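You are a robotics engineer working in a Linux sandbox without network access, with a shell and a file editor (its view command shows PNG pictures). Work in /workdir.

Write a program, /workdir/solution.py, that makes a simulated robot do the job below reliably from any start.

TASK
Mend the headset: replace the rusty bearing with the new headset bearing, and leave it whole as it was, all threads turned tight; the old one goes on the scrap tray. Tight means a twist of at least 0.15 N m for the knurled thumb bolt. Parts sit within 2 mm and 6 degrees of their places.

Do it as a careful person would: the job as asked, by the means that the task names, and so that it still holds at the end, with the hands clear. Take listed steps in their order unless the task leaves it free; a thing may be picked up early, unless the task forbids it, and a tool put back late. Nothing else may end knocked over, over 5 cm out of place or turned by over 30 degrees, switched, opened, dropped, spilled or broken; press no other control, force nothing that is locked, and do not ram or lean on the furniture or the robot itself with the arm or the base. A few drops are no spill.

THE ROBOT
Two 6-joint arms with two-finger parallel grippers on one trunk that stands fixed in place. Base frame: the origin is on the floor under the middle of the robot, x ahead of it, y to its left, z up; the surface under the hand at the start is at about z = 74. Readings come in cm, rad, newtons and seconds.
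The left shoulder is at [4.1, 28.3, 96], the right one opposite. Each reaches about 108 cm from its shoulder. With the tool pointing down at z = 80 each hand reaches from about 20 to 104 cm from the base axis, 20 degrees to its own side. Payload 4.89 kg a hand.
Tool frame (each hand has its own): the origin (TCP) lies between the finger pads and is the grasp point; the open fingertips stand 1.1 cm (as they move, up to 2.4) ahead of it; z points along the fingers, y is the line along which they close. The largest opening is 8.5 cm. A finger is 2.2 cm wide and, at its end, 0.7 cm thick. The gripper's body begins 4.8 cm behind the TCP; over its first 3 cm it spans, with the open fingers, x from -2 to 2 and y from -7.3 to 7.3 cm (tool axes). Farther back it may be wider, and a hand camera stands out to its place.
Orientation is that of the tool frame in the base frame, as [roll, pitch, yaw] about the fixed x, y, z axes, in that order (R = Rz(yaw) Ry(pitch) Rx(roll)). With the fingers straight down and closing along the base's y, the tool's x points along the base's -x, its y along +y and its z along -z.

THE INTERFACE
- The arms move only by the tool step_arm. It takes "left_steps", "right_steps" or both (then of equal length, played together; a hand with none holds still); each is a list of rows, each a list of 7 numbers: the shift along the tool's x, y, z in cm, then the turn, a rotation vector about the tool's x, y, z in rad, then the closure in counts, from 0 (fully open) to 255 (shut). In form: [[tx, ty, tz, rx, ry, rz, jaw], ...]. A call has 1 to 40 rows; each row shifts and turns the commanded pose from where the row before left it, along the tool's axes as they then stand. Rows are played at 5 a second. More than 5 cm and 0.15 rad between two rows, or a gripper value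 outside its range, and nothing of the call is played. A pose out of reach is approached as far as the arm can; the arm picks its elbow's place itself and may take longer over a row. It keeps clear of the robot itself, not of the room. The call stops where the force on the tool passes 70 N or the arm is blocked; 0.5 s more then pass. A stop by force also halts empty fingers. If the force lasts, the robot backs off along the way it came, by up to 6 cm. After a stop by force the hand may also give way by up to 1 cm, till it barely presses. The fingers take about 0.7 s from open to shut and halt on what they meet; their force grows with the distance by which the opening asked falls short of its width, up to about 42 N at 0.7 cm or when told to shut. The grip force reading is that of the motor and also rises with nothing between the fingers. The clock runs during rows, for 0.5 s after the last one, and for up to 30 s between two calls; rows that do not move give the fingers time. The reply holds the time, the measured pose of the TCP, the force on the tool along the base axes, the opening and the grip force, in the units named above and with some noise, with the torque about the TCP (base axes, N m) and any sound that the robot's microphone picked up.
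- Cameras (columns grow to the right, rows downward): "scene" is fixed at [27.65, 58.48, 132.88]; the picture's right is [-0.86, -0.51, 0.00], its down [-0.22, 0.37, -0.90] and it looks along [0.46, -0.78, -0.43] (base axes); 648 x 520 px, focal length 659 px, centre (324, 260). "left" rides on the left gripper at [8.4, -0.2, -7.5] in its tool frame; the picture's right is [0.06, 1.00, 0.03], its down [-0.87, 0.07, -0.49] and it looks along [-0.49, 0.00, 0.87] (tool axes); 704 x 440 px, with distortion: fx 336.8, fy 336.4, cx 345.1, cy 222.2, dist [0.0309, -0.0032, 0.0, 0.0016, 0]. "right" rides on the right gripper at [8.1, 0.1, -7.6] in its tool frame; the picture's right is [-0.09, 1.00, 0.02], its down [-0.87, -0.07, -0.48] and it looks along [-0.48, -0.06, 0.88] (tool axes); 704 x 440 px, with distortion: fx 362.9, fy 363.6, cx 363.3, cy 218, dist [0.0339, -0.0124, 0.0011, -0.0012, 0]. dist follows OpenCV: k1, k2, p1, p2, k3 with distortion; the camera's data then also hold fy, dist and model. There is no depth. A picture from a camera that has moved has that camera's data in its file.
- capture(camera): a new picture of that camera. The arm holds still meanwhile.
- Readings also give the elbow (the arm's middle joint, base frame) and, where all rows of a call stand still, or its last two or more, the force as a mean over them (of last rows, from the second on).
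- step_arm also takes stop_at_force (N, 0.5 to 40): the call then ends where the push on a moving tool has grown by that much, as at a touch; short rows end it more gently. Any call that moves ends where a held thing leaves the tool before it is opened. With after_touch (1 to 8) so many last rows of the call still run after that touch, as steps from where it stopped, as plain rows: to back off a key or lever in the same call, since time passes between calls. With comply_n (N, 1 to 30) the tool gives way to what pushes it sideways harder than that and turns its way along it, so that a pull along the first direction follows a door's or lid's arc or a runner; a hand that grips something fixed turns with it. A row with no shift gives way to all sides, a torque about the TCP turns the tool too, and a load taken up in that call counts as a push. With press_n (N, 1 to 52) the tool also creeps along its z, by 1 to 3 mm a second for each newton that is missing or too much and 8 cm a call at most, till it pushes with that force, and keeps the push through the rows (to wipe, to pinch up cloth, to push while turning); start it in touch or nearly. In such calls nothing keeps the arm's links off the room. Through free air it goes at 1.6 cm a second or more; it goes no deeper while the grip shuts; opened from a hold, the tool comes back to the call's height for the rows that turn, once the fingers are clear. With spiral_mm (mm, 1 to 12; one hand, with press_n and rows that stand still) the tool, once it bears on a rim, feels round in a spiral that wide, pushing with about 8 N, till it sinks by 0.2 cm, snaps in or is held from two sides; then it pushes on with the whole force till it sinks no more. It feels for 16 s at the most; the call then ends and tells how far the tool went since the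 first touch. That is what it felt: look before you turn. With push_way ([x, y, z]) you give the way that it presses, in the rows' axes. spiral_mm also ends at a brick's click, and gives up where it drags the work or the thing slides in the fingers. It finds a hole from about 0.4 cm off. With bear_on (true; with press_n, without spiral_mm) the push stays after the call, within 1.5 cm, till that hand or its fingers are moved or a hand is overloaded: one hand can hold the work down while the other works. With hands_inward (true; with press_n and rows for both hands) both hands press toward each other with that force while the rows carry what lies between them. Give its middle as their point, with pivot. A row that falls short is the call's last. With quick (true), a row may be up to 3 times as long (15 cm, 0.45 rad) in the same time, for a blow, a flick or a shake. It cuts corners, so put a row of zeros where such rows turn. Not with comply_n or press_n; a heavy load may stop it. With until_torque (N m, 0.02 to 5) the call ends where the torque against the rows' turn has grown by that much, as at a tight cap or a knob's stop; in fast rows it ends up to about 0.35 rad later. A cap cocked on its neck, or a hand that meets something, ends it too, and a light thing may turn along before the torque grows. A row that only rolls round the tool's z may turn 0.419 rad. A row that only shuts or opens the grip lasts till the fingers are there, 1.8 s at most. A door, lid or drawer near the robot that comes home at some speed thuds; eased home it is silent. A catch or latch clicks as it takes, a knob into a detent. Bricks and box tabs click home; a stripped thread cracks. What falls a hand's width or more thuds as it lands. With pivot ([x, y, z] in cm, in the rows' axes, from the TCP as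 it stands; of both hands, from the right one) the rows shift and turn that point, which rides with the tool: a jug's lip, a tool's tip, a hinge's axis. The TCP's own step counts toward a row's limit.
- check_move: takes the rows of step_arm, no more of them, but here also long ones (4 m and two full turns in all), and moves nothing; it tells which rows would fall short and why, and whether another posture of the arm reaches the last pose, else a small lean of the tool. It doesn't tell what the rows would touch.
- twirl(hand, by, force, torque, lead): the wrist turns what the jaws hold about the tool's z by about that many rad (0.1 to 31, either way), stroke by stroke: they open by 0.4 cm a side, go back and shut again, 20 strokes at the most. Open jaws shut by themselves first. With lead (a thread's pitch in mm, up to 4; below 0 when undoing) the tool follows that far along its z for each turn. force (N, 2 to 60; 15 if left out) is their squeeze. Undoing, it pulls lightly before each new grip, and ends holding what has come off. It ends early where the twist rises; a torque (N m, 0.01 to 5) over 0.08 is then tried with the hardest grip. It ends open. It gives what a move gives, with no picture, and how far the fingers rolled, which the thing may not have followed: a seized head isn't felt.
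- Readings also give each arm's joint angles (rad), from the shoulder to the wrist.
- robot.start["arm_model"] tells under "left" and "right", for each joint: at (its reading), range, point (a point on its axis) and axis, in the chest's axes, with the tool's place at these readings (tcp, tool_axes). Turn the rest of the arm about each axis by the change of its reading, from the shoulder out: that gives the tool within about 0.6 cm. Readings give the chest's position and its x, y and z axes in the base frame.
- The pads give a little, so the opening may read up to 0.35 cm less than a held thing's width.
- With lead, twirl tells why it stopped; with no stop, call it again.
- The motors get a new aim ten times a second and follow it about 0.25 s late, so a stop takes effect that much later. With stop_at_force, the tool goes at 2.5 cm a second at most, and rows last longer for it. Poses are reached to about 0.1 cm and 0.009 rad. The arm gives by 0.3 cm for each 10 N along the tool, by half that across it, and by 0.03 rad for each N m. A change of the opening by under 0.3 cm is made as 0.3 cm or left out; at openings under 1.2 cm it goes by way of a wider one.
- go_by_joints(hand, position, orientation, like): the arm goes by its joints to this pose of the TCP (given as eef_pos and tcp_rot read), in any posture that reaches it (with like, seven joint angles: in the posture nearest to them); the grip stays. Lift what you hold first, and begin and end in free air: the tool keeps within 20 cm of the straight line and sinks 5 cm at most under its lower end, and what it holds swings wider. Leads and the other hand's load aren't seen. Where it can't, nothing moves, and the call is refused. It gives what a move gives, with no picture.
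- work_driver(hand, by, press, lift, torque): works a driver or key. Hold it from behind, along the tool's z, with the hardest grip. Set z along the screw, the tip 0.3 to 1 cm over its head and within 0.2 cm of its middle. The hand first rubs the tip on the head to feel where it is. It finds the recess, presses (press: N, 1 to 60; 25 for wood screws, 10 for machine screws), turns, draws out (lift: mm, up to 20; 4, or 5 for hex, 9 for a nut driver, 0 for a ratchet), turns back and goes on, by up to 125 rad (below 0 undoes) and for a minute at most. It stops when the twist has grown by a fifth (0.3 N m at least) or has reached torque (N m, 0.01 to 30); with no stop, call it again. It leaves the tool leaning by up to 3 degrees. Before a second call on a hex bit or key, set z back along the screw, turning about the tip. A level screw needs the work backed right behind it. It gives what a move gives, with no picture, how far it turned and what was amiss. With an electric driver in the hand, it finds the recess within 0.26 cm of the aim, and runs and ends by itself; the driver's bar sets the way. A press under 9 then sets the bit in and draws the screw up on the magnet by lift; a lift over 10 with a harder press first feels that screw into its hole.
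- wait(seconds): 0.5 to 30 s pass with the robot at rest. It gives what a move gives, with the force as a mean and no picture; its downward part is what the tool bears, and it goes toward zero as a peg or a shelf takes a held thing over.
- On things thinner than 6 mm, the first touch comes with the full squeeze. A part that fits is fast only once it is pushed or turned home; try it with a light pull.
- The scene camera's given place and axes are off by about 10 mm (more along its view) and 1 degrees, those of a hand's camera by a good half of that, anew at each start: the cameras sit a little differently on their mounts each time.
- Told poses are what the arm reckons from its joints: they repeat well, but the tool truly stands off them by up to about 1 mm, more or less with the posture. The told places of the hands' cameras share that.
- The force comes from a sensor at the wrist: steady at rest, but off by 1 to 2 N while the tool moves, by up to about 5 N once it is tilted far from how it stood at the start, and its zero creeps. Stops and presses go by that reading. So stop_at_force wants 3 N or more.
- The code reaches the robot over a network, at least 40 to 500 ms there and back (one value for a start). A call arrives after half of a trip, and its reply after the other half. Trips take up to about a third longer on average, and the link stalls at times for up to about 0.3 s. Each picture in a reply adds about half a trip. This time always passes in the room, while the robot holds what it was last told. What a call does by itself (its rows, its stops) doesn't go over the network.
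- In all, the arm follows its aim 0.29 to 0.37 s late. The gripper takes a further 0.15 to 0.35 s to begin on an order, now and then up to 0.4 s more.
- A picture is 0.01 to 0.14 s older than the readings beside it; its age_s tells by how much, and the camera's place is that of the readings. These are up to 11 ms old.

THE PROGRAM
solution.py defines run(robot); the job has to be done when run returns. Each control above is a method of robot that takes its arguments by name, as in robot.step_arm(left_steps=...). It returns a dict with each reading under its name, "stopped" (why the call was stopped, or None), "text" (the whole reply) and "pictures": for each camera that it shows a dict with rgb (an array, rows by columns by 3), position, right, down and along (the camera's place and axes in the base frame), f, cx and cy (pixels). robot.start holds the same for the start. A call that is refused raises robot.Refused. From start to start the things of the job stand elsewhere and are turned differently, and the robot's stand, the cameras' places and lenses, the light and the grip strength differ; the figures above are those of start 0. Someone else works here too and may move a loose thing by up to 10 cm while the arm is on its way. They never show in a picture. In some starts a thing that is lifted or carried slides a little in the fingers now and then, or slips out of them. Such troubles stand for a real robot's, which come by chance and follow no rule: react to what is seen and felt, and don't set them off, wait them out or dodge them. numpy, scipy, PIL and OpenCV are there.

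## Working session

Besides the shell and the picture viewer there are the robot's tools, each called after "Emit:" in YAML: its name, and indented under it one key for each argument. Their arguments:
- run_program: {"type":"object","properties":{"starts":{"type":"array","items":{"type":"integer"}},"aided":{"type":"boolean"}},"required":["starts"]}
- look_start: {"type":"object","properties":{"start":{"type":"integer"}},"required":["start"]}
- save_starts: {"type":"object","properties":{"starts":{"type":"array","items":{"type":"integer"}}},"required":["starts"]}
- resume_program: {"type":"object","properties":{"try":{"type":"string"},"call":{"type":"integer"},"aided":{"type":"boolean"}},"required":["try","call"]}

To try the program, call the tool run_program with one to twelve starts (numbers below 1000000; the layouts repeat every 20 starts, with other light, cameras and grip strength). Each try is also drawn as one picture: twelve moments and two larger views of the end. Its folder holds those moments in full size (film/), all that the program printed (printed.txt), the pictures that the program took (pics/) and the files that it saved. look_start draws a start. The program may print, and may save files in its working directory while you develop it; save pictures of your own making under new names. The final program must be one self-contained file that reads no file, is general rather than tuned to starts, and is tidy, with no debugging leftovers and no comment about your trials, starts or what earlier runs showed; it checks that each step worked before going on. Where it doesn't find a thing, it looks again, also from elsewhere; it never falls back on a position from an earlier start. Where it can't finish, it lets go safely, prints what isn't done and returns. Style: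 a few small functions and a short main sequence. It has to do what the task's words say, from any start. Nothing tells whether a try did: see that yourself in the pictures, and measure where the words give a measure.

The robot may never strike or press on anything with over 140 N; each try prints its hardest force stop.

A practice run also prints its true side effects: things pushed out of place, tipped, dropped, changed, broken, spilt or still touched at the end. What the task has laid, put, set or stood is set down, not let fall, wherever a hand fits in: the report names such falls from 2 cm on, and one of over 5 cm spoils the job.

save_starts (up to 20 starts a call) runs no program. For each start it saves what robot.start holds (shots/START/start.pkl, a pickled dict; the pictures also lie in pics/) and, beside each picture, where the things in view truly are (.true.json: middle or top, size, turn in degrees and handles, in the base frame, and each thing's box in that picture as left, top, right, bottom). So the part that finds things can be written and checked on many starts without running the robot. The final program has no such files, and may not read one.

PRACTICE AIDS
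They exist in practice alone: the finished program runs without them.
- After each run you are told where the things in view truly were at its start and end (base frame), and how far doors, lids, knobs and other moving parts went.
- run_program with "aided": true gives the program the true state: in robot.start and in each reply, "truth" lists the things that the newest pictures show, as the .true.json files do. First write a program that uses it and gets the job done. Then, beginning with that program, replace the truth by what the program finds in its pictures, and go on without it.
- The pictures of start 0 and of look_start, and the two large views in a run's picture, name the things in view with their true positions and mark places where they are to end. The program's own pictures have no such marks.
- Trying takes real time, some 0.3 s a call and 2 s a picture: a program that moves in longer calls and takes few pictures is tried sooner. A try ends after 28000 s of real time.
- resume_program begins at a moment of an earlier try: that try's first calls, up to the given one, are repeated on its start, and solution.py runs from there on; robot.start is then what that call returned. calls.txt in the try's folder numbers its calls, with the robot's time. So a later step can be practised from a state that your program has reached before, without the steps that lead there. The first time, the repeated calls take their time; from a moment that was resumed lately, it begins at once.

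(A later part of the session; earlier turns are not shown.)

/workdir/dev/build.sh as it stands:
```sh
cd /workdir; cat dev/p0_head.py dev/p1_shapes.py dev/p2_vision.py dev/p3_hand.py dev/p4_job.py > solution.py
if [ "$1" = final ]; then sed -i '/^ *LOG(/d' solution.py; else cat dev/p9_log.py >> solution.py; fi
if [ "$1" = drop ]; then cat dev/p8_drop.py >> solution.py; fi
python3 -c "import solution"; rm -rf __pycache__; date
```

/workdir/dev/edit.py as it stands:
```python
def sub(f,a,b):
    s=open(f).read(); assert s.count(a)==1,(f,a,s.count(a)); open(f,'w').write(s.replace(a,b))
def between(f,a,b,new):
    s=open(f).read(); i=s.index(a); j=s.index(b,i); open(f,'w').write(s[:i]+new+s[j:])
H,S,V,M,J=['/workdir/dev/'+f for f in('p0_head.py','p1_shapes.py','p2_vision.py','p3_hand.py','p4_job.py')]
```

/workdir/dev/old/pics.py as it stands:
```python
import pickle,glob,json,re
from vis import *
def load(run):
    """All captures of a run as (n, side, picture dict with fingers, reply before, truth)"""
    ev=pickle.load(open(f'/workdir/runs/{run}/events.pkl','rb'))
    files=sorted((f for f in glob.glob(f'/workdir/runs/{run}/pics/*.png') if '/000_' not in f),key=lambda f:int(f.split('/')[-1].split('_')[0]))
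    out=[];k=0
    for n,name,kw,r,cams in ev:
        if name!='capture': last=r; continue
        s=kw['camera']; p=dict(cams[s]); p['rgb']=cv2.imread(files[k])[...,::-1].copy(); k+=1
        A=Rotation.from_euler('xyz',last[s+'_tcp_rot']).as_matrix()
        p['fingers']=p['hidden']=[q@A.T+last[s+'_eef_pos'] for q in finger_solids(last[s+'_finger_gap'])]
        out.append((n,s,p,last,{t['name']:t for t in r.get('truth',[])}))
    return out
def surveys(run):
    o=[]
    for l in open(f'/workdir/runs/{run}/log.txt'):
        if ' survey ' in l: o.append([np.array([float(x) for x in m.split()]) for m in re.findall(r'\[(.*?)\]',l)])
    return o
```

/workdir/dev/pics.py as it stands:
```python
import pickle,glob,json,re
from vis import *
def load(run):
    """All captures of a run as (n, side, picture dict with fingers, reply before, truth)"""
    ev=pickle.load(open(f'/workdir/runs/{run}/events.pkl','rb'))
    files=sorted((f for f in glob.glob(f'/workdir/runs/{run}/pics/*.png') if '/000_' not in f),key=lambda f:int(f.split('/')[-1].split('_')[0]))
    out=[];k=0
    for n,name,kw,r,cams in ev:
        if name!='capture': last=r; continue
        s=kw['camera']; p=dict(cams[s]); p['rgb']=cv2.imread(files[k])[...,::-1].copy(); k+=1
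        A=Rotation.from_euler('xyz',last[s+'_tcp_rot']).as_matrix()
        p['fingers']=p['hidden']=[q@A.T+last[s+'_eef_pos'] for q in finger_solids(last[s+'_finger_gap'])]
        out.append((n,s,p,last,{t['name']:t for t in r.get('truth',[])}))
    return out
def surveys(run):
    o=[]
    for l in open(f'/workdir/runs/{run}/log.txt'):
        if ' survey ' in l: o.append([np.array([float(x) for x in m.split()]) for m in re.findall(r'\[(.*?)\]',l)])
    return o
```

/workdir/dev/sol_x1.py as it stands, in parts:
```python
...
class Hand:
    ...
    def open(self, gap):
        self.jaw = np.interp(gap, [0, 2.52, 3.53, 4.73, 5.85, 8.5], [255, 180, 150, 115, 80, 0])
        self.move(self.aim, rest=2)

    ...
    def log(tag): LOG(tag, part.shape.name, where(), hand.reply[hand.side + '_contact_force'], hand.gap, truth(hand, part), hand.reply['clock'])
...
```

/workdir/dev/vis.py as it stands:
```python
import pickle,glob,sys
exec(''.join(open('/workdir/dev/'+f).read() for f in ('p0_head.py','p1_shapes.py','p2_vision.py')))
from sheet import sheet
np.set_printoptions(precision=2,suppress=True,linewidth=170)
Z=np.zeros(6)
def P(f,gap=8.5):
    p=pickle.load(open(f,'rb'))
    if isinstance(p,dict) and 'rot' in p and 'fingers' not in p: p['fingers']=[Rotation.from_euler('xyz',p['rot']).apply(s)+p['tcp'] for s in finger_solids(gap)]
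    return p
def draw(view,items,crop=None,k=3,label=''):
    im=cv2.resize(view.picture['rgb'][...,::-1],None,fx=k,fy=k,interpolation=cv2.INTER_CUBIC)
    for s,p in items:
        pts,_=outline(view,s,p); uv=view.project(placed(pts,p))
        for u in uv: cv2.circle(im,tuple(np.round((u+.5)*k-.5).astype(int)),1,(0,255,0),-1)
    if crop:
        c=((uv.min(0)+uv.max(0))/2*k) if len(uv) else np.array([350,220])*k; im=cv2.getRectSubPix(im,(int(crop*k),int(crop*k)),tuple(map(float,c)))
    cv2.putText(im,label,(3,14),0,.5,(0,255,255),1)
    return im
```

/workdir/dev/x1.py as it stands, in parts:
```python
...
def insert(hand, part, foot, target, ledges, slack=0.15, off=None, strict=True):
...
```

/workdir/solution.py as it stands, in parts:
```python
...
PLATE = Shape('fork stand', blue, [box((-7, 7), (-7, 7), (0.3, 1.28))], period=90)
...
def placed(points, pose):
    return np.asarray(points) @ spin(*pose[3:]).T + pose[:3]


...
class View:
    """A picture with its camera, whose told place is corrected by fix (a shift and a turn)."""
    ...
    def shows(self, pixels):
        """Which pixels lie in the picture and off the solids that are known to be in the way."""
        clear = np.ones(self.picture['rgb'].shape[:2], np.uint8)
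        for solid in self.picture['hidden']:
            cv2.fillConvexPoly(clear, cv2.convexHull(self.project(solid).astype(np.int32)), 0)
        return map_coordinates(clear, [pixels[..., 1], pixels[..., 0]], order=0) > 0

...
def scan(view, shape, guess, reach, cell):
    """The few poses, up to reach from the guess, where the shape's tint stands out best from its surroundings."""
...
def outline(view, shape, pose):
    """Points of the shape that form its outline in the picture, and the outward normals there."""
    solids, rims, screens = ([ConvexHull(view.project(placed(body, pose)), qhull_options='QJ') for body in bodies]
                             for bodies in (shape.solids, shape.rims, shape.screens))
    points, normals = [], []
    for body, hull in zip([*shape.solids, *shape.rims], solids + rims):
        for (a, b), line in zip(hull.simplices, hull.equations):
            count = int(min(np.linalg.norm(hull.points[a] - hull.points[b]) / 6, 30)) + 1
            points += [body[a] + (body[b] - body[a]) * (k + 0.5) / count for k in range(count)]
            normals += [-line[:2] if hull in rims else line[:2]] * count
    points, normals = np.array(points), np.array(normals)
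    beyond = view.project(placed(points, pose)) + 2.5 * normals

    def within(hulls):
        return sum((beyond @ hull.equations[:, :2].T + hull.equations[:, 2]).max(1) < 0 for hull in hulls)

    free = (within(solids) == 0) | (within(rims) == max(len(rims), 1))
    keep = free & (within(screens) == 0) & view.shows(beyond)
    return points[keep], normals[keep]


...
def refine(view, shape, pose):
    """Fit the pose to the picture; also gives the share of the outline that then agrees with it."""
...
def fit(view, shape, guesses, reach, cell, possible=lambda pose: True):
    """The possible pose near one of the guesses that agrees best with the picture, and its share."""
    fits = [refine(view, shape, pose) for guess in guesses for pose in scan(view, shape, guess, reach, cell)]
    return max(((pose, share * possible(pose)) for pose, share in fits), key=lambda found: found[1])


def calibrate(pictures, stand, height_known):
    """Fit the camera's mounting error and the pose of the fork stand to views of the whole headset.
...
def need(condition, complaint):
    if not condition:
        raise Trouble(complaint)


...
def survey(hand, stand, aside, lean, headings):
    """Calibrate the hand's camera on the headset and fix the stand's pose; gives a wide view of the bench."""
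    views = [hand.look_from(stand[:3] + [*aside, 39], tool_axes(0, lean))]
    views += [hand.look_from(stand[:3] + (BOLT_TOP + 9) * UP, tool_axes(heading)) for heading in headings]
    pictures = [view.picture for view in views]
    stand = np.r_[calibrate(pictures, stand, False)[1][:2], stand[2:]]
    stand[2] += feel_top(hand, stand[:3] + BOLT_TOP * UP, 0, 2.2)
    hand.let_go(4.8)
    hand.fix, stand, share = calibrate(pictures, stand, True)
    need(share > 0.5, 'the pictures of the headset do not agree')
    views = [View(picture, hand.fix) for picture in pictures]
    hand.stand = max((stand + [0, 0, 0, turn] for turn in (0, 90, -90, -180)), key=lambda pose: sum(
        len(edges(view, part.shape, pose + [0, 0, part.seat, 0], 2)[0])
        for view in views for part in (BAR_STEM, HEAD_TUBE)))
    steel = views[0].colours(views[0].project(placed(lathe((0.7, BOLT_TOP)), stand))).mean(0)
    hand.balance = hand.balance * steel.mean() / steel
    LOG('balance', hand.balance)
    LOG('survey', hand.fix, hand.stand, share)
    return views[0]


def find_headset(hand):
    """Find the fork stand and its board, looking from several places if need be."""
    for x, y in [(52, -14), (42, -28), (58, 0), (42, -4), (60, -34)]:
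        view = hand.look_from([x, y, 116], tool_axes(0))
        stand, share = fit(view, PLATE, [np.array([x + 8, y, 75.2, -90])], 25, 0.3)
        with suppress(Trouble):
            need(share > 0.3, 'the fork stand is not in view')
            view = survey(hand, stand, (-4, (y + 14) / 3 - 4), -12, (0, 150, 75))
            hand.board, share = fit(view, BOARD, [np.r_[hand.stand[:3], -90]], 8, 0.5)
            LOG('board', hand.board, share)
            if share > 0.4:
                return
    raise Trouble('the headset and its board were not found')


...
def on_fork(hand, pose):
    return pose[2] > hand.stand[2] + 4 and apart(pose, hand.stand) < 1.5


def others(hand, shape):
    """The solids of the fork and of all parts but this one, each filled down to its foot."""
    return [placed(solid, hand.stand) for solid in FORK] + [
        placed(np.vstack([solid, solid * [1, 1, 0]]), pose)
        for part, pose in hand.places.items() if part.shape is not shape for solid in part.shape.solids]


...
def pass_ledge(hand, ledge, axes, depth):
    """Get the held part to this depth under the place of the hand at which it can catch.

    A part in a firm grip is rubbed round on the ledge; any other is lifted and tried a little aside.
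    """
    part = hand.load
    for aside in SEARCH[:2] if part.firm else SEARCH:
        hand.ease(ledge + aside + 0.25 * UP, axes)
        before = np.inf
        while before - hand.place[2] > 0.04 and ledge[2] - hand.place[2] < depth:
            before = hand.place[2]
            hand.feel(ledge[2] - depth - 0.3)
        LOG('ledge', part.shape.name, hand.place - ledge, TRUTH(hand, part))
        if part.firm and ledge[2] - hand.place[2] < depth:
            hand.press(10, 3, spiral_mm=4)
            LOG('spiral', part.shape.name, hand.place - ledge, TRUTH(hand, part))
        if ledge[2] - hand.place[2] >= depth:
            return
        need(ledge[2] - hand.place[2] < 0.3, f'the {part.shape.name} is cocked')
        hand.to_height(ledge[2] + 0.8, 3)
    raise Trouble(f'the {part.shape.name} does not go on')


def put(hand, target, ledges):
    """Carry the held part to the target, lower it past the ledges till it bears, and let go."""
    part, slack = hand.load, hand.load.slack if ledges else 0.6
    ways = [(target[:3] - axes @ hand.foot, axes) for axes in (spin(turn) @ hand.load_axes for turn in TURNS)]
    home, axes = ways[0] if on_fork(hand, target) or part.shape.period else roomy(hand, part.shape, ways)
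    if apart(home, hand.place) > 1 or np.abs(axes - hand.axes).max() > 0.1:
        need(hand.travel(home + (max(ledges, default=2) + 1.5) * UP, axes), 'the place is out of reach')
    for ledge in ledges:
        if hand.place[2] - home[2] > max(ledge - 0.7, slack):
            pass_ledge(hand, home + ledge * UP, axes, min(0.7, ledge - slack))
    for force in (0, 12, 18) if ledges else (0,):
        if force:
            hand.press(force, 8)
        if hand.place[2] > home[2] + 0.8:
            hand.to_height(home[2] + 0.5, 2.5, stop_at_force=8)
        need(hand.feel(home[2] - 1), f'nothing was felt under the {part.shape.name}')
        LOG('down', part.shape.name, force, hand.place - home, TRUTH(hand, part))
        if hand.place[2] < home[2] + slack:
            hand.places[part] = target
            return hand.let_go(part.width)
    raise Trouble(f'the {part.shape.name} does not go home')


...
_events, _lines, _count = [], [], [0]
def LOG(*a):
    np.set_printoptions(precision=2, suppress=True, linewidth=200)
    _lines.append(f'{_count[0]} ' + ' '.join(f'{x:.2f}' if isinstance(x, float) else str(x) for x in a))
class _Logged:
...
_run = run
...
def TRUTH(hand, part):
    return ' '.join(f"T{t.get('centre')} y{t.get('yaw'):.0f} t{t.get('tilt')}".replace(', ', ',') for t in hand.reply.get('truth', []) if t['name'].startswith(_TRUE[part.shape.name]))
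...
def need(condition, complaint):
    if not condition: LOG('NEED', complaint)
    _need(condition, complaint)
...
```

View /workdir/tmp/a.png

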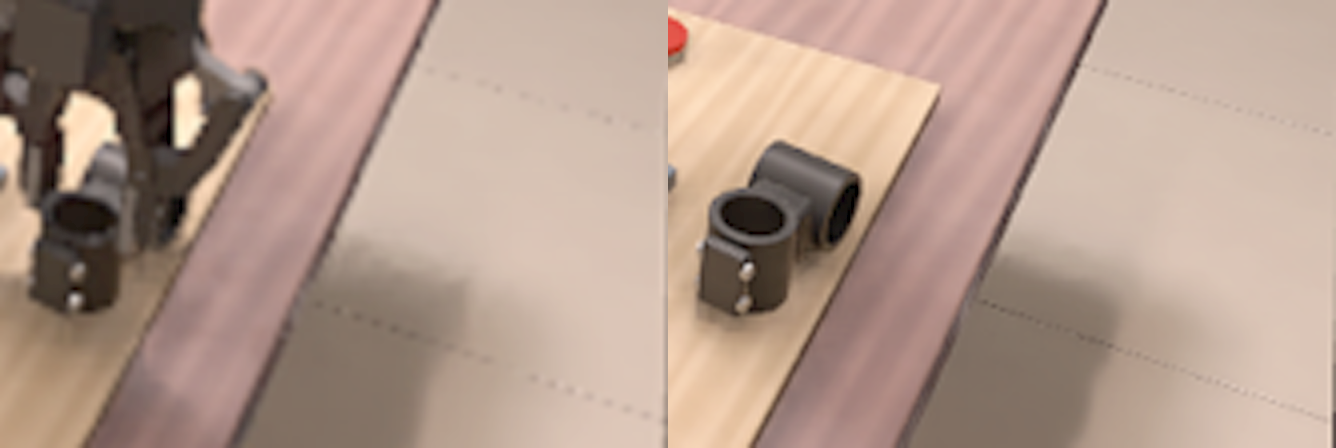

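```bash
cd /workdir/dev; mkdir -p old3; cp p?_*.py old3/; cat > e10.py <<'E'
from edit import *
sub(J,'''        placed(np.vstack([solid, solid * [1, 1, 0]]), pose)
        for part, pose in hand.places.items() if part.shape is not shape for solid in part.shape.solids]''',
'''        placed(np.vstack([solid, solid * [1, 1, 0]]), pose)
        for part, pose in hand.places.items() if part.shape.solids is not shape.solids for solid in part.shape.solids]''')
sub(V,'''        return map_coordinates(clear, [pixels[..., 1], pixels[..., 0]], order=0) > 0''',
'''        return map_coordinates(cv2.erode(clear, np.ones((9, 9))), [pixels[..., 1], pixels[..., 0]], order=0) > 0''')
sub(V,'''Which pixels lie in the picture and off the solids''','''Which pixels lie in the picture and well off the solids''')
sub(V,'''view.shows(beyond)''','''view.shows(beyond - 2.5 * normals)''')
sub(J,'''    stand = np.r_[calibrate(pictures, stand, False)[1][:2], stand[2:]]
''','''    _, seen, share = calibrate(pictures, stand, False)
    need(share > 0.5, 'the headset is not in the pictures')
    stand = np.r_[seen[:2], stand[2:]]
''')
sub(J,'''fit(view, PLATE, [np.array([x + 8, y, 75.2, -90])], 25, 0.3)''','''refine(view, PLATE, next(scan(view, PLATE, np.array([x + 8, y, 75.2, -90]), 25, 0.3)))''')
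sub(J,'''        LOG('ledge', part.shape.name, hand.place - ledge, TRUTH(hand, part))
''','''        LOG('ledge', part.shape.name, hand.place - ledge, TRUTH(hand, part))
        ledge = np.r_[ledge[:2], max(ledge[2], hand.place[2] - 0.1)]  # a part that has slid in the grip meets it early
''')
sub(J,'''    part, slack = hand.load, hand.load.slack if ledges else 0.6
''','''    part = hand.load
    slack = part.slack if on_fork(hand, target) else max(part.shape.height - part.hold, 0.6)  # as far as it can slide
''')
E
python3 e10.py; cat > replay.py <<'E'
"""offline: run solution.py against the recorded replies of a try; stops where the calls diverge"""
import sys,glob,pickle,re,io,contextlib; sys.path.insert(0,'/workdir'); sys.dont_write_bytecode=True
import numpy as np, cv2
class Diverged(BaseException): pass
class Robot:
    class Refused(Exception): pass
    def __init__(s,run):
        s.ev=pickle.load(open(f'/workdir/runs/{run}/events.pkl','rb')); s.i=0
        files=sorted((f for f in glob.glob(f'/workdir/runs/{run}/pics/*.png') if '/000_' not in f),key=lambda f:int(f.split('/')[-1].split('_')[0]))
        s.files=dict(zip([e[0] for e in s.ev if e[1]=='capture'],files)); s.start=s.ev[0][3]
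    def __getattr__(s,name):
        def call(**kw):
            if s.i>=len(s.ev): raise Diverged('end')
            n,nm,k,r,cams=s.ev[s.i]
            if nm!=name or set(k)!=set(kw): raise Diverged(f'call {n}: {name} {list(kw)} for {nm} {list(k)}')
            for key in k:
                if key.endswith('_steps') and n>2:
                    a,b=np.array(k[key]),np.array(kw[key])
                    if np.abs(a[:,:6].sum(0)-b[:,:6].sum(0)).max()>0.7 or a[-1,6]!=b[-1,6]: raise Diverged(f'call {n}: rows {np.round(b[:,:6].sum(0),2)} for {np.round(a[:,:6].sum(0),2)}')
            s.i+=1
            return {**r,'pictures':{c:{**p,'rgb':cv2.imread(s.files[n])[...,::-1].copy()} for c,p in cams.items()}}
        return call
def one(run):
    import solution as s
    s._events.clear(); s._lines.clear(); s._count[0]=0; out=io.StringIO()
    try:
        with contextlib.redirect_stdout(out): s._run(s._Logged(Robot(run)))
        end=out.getvalue().strip()
    except Diverged as d: end=f'diverged {d}'
    open(f'/workdir/tmp/replay_{run}.txt','w').write('\n'.join(s._lines)+'\n')
    return f'{run} {end[:110]} | {s._lines[-1][:110] if s._lines else ""}'
if __name__=='__main__':
    from multiprocessing import Pool
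    runs=[r.split('/')[-1] for a in sys.argv[1:] for r in sorted(glob.glob(f'/workdir/runs/{a}*'))]
    for l in Pool(2).imap(one,runs): print(l,flush=True)
E
bash build.sh; time OMP_NUM_THREADS=1 python3 replay.py 021 016
```

```text
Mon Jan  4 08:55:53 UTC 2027
021_start132 diverged call 175: check_move ['left_steps'] for capture ['camera'] | 174 see 3 rusty bearing on the tray [ 77.29  -1.58  73.82 -88.9    0.77] [ 77.51  -1.62  73.42 -88.9    0.81] 
021_start133 diverged call 175: check_move ['left_steps'] for capture ['camera'] | 174 see 3 rusty bearing on the tray [ 91.57  11.84  74.17 -45.48   0.81] [ 91.86  11.95  73.77 -45.48   0.83] 
021_start134 diverged call 97: step_arm ['right_steps'] for step_arm ['right_steps', 'stop_at_force'] | 96 down stem 0 [0.03 0.03 2.15] 
021_start135 diverged call 175: check_move ['left_steps'] for capture ['camera'] | 174 see 3 rusty bearing on the tray [92.63 16.31 75.1  -8.6   0.74] [92.93 16.38 74.7  -8.6   0.75] 
021_start136 diverged call 175: check_move ['left_steps'] for capture ['camera'] | 174 see 3 rusty bearing on the tray [ 99.74   6.85  75.3  -55.76   0.8 ] [100.05   6.91  74.9  -55.76   0.79] 
021_start137 diverged call 175: check_move ['left_steps'] for capture ['camera'] | 174 see 3 rusty bearing on the tray [84.39 13.   73.5   9.16  0.85] [84.69 13.16 73.1   9.16  0.82] 
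021_start138 diverged call 187: check_move ['left_steps'] for capture ['camera'] | 186 see 3 rusty bearing on the tray [ 77.21  24.59  75.   -95.35   0.62] [ 77.13  24.54  74.6  -95.35   0.78] 
021_start139 diverged call 4: rows [  4.89 -11.53   2.17   0.     0.21  -0.  ] for [-22.01 -22.56  -0.29   0.     0.21  -0. | 
021_start141 diverged call 175: check_move ['left_steps'] for capture ['camera'] | 174 see 3 rusty bearing on the tray [95.07 -7.38 73.72  2.19  0.84] [95.51 -7.3  73.32  2.19  0.84] 
021_start145 diverged call 4: rows [-1.85  2.89  1.71  0.    0.21 -0.  ] for [-25.9  -29.02  -0.67   0.     0.21  -0.  ] | 
021_start147 diverged call 182: check_move ['left_steps'] for capture ['camera'] | 181 see 3 rusty bearing on the tray [ 91.32   6.41  74.27 -42.34   0.64] [ 91.24   6.38  73.87 -42.34   0.69] 
021_start150 diverged call 175: check_move ['left_steps'] for capture ['camera'] | 174 see 3 rusty bearing on the tray [ 93.76  15.2   73.68 -87.48   0.64] [ 94.03  15.33  73.28 -87.48   0.66] 
016_start120 The headset is mended. | 401 twist head tube [ 0.16 -0.08  0.    1.36  0.63] [-0.08 -0.03  0.   -1.32  0.51]
016_start121 diverged call 178: step_arm ['left_steps'] for capture ['camera'] | 177 see 24 scrap tray [ 94.09  -5.69  74.33 -87.26   0.4 ] [ 94.09  -5.69  74.33 -87.26   0.4 ] 
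016_start122 diverged call 253: check_move ['right_steps'] for step_arm ['right_steps'] | 252 see 2.50 bearing cover [ 48.53   4.6   75.04 -90.68   0.  ] [ 51.69   0.35  75.04 -90.68   0.95] [ 51.45  
016_start123 The headset is mended. | 400 twist head tube [ 0.06 -0.13  0.    1.19  0.62] [-0.11 -0.11  0.   -1.2   0.53]
016_start124 The headset is mended. | 401 twist head tube [ 0.15 -0.09  0.    0.46  0.59] [-0.14 -0.01  0.   -1.47  0.55]
016_start125 diverged call 196: capture ['camera'] for check_move ['left_steps'] | 195 see 3 rusty bearing on the tray [ 89.9    9.8   73.32 -29.96   0.24] [ 90.33   9.91  72.92 -29.96   0.2 ] 
016_start126 The headset is mended. | 395 twist head tube [ 0.18 -0.11  0.    0.93  0.67] [-0.18 -0.06  0.   -2.82  0.7 ]
016_start127 The headset is mended. | 402 twist head tube [ 0.07 -0.02  0.    1.17  0.43] [-0.05 -0.06  0.    0.64  0.53]
016_start128 The headset is mended. | 428 twist head tube [ 0.12 -0.03  0.    1.36  0.62] [-0.15 -0.01  0.   -1.33  0.54]
016_start129 The headset is mended. | 395 twist head tube [ 0.07 -0.13  0.    1.1   0.56] [-0.11 -0.06  0.   -0.71  0.64]
016_start130 diverged call 72: rows [ 5.01 -0.14  6.1   0.01 -0.14  0.  ] for [ 0.19  0.03  0.41  0.   -0.    0.  ] | 71 see 2.50 thumb bolt [ 75.54 -22.3   76.03 -73.9    0.35] [ 75.54 -22.3   76.03 -73.9    0.33] [ 74.   -15.8
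016_start131 The headset is mended. | 411 twist head tube [ 0.14 -0.07  0.   -0.21  0.59] [-0.09 -0.03  0.   -1.89  0.67]
real	6m8.044s
user	11m38.432s
sys	0m3.301s
```

```bash
cd /workdir; for f in tmp/replay_0*.txt; do echo -n "${f:11:12} "; grep "scrap tray" $f | awk '{s=$0; sub(/\].*/,"",s); n=split(s,a," "); printf "%s:%s ", $1, a[n]}'; echo -n " | new "; grep "see.*new bearing" $f | awk '{s=$0; sub(/\].*/,"",s); n=split(s,a," "); printf "%s:%s ", $1, a[n]}'; echo; done; tail -3 tmp/replay_016_start130.txt; grep "tray" runs/016_start121/log.txt | cut -c1-120
```

```text
016_start120 154:0.64 173:0.62  | new 152:0.73 178:1. 
016_start121 154:0.23 156:0.81 175:0.23 177:0.4  | new 152:0.61 
016_start122 155:0.83 174:0.84  | new 153:0.69 179:1. 
016_start123 154:0.84 173:0.85  | new 152:0.59 178:1. 
016_start124 154:0.87 173:0.78  | new 152:0.74 178:1. 
016_start125 175:0.86 186:0.84 190:0.85 194:0.83  | new 173:0.64 
016_start126 154:0.65 173:0.61  | new 152:0.6 178:1. 
016_start127 154:0.68 173:0.63  | new 152:0.59 178:1. 
016_start128 154:0.91 173:0.88  | new 152:0.77 178:1. 
016_start129 154:0.75 173:0.67  | new 152:0.72 178:1. 
016_start130  | new 
016_start131 170:0.86 189:0.86  | new 168:0.72 194:1. 
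021_start132 154:0.57 173:0.58  | new 152:0.59 
021_start133 154:0.86 173:0.85  | new 152:0.57 
021_start134  | new 
021_start135 154:0.84 173:0.82  | new 152:0.64 
021_start136 154:0.87 173:0.8  | new 152:0.55 
021_start137 154:0.83 173:0.83  | new 152:0.74 
021_start138 154:0.5 156:0.93 175:0.49 177:0.49 179:0.54 183:0.23 185:0.61  | new 152:0.62 
021_start139  | new 
021_start141 154:0.89 173:0.91  | new 152:0.55 
021_start145  | new 
021_start147 161:0.79 180:0.7  | new 159:0.58 
021_start150 154:0.81 173:0.83  | new 152:0.61 
64 see 2.50 thumb bolt [ 75.34 -26.51  76.03 -73.9    0.  ] [ 71.87 -29.34  74.83 -73.9    0.  ] [ 79.32 -30.57  76.31 -96.57  71.     0.09] [ 71.63 -30.63  77.28 -89.18  90.     0.18] [ 75.54 -33.45  80.03 -73.9  180.     0.17] 
67 see 24 thumb bolt [ 74.97 -20.19  76.03 -73.9    1.  ] 
71 see 2.50 thumb bolt [ 75.54 -22.3   76.03 -73.9    0.35] [ 75.54 -22.3   76.03 -73.9    0.33] [ 74.   -15.87  75.11 -75.65  71.     0.  ] [ 74.17 -16.93  77.28 -73.61  90.     0.53] [ 75.07 -19.94  80.03 -73.9  180.     0.87] 
154 see 24 scrap tray [ 93.93  -2.05  74.33 -89.08] 0.19 
154 see 24 scrap tray [ 93.93  -2.05  74.33 -89.08] 0.19 
156 see 24 scrap tray [95.06 -6.9  74.33  3.09] 0.80 
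175 see 24 scrap tray [ 89.77  -8.55  74.33 -69.5 ] 0.30 
175 see 24 scrap tray [ 89.77  -8.55  74.33 -69.5 ] 0.30 
177 see 24 scrap tray [95.13 -6.67 74.33  2.7 ] 0.82 
178 see 24 scrap tray [95.13 -6.67 74.33  2.7 ] 0.82 
181 see 24 scrap tray [61.21  1.12 74.33 -3.83] 0.32 
181 see 24 scrap tray [61.21  1.12 74.33 -3.83] 0.32 
183 see 24 scrap tray [ 89.86 -29.    74.33   2.42] 0.38 
183 see 24 scrap tray [ 89.86 -29.    74.33   2.42] 0.38 
185 see 24 scrap tray [95.05 -6.63 74.33  2.11] 0.94 
```

```bash
cd /workdir/dev; for f in ../runs/021*/log.txt; do echo -n "${f:8:12} "; grep "see.*scrap tray" $f | head -5| awk '{s=$0; sub(/\].*/,"",s); n=split(s,a," "); printf "%s:%s ", $1, a[n]}'; echo -n " | new "; grep "see.*new bearing" $f | awk '{s=$0; sub(/\].*/,"",s); n=split(s,a," "); printf "%s:%s ", $1, a[n]}'; echo; done; python3 - <<'E'
import sys; sys.path.insert(0,'/workdir'); sys.dont_write_bytecode=True
from pics import *
ims=[]
for run,ns in(('021_start138',(154,175)),('016_start121',(154,177)),('021_start132',(154,)),('021_start136',(152,))):
    C={c[0]:c for c in load(run)}
    ims+=[C[n][2]['rgb'][...,::-1] for n in ns]
cv2.imwrite('/workdir/tmp/a.png',np.vstack([np.hstack(ims[i:i+2]) for i in(0,2,4)]))
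E
```

```text
021_start132 154:0.57 173:0.58 177:0.58 181:0.55 185:0.67  | new 152:0.59 441:1. 
021_start133 154:0.85 173:0.86 177:0.86 181:0.98 184:0.8  | new 152:0.57 547:1. 
021_start134  | new 
021_start135 154:0.81 173:0.82 177:0.88 181:0.82 185:0.89  | new 152:0.62 
021_start136 154:0.84 173:0.77 177:0.72 181:0.97 184:0.83  | new 152:0.55 
021_start137 154:0.83 173:0.83 177:0.69 181:0.88 185:0.02  | new 152:0.74 
021_start138 154:0.5 156:0.93 175:0.49 177:0.49 179:0.54  | new 152:0.62 
021_start139 168:0.91 187:1. 190:0.64 194:0.65 198:0.91  | new 166:0.74 
021_start141 154:0.9 173:0.85 177:0.84 181:0.6  | new 152:0.55 187:1. 
021_start145 168:0.84 187:0.85 191:0.83 195:0.5 197:0.85  | new 166:0.67 
021_start147 161:0.75 180:0.67 184:0.58 188:0.63 192:0.68  | new 159:0.58 
021_start150 154:0.81 173:0.83 177:0.72 181:0.83 185:0.85  | new 152:0.61 
```

View /workdir/tmp/a.png

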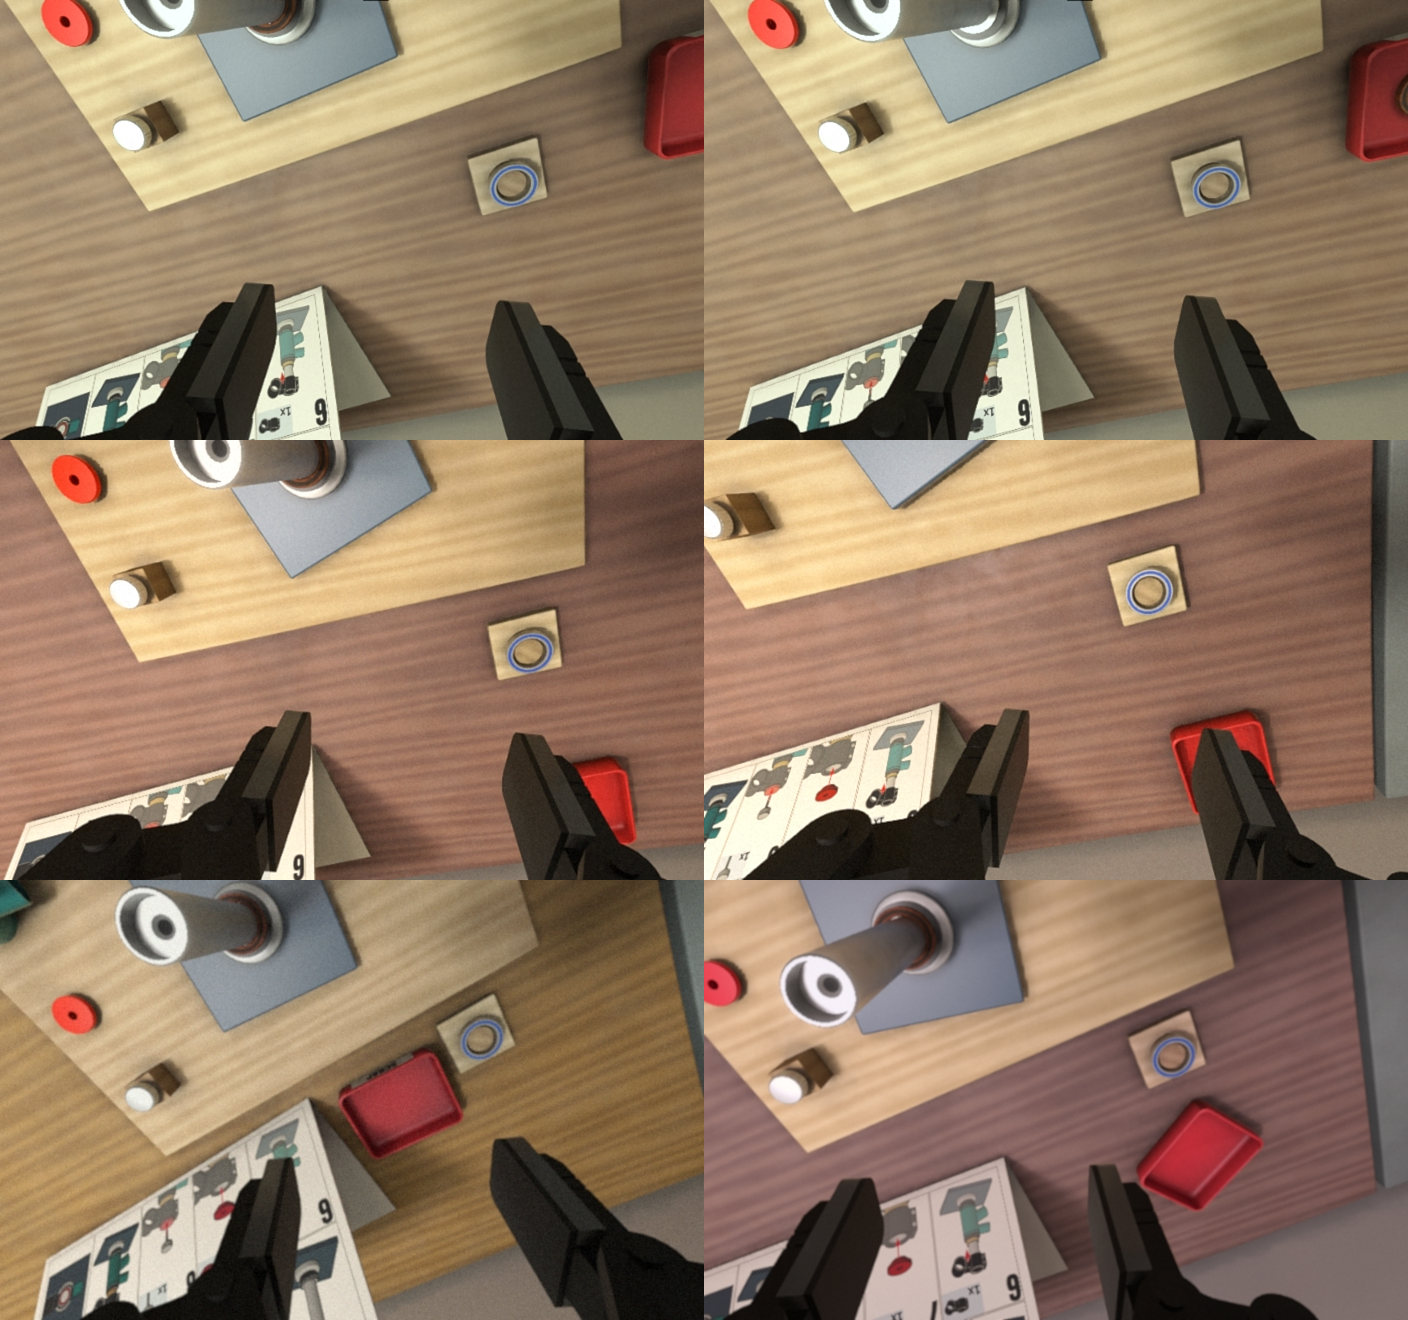

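```bash
cd /workdir/dev; python3 - <<'E'
import sys,re; sys.path.insert(0,'/workdir'); sys.dont_write_bytecode=True
from pics import load,surveys
import solution as s, numpy as np
for st in(132,133,135,136,138,141,147,150):
    run=f'021_start{st}'; C={c[0]:c for c in load(run)}; fix,stand=surveys(run)[1]
    L=open(f'/workdir/runs/{run}/log.txt').read().split('\n')
    g=np.array([float(x) for x in re.search(r'\[(.*?)\]',[l for l in L if 'see 24 new' in l][0])[1].split()])[:4]
    bal=np.array([float(x) for x in re.search(r'\[(.*?)\]',[l for l in L if 'balance' in l][1])[1].split()])
    ns=[int(l.split()[0]) for l in L if 'see 24 scrap' in l][1:6]
    print(st,[round(s.fit(s.View({**C[n][2],'rgb':C[n][2]['rgb']*bal},fix),s.BEARING,[g],3,.148)[1],2) for n in ns])
E
```

```text
132 [np.float64(0.56), np.float64(0.71), np.float64(0.59), np.float64(0.74), np.float64(0.57)]
133 [np.float64(0.59), np.float64(0.69), np.float64(0.56), np.float64(0.67), np.float64(0.55)]
135 [np.float64(0.6), np.float64(0.74), np.float64(0.6), np.float64(0.72), np.float64(0.59)]
136 [np.float64(0.66), np.float64(0.6), np.float64(0.55), np.float64(0.64), np.float64(0.55)]
138 [np.float64(0.7), np.float64(0.77), np.float64(0.71), np.float64(0.74), np.float64(0.86)]
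141 [np.float64(0.56), np.float64(0.53), np.float64(0.55)]
147 [np.float64(0.59), np.float64(0.6), np.float64(0.59), np.float64(0.75), np.float64(0.53)]
150 [np.float64(0.64), np.float64(0.67), np.float64(0.58), np.float64(0.48), np.float64(0.57)]
```

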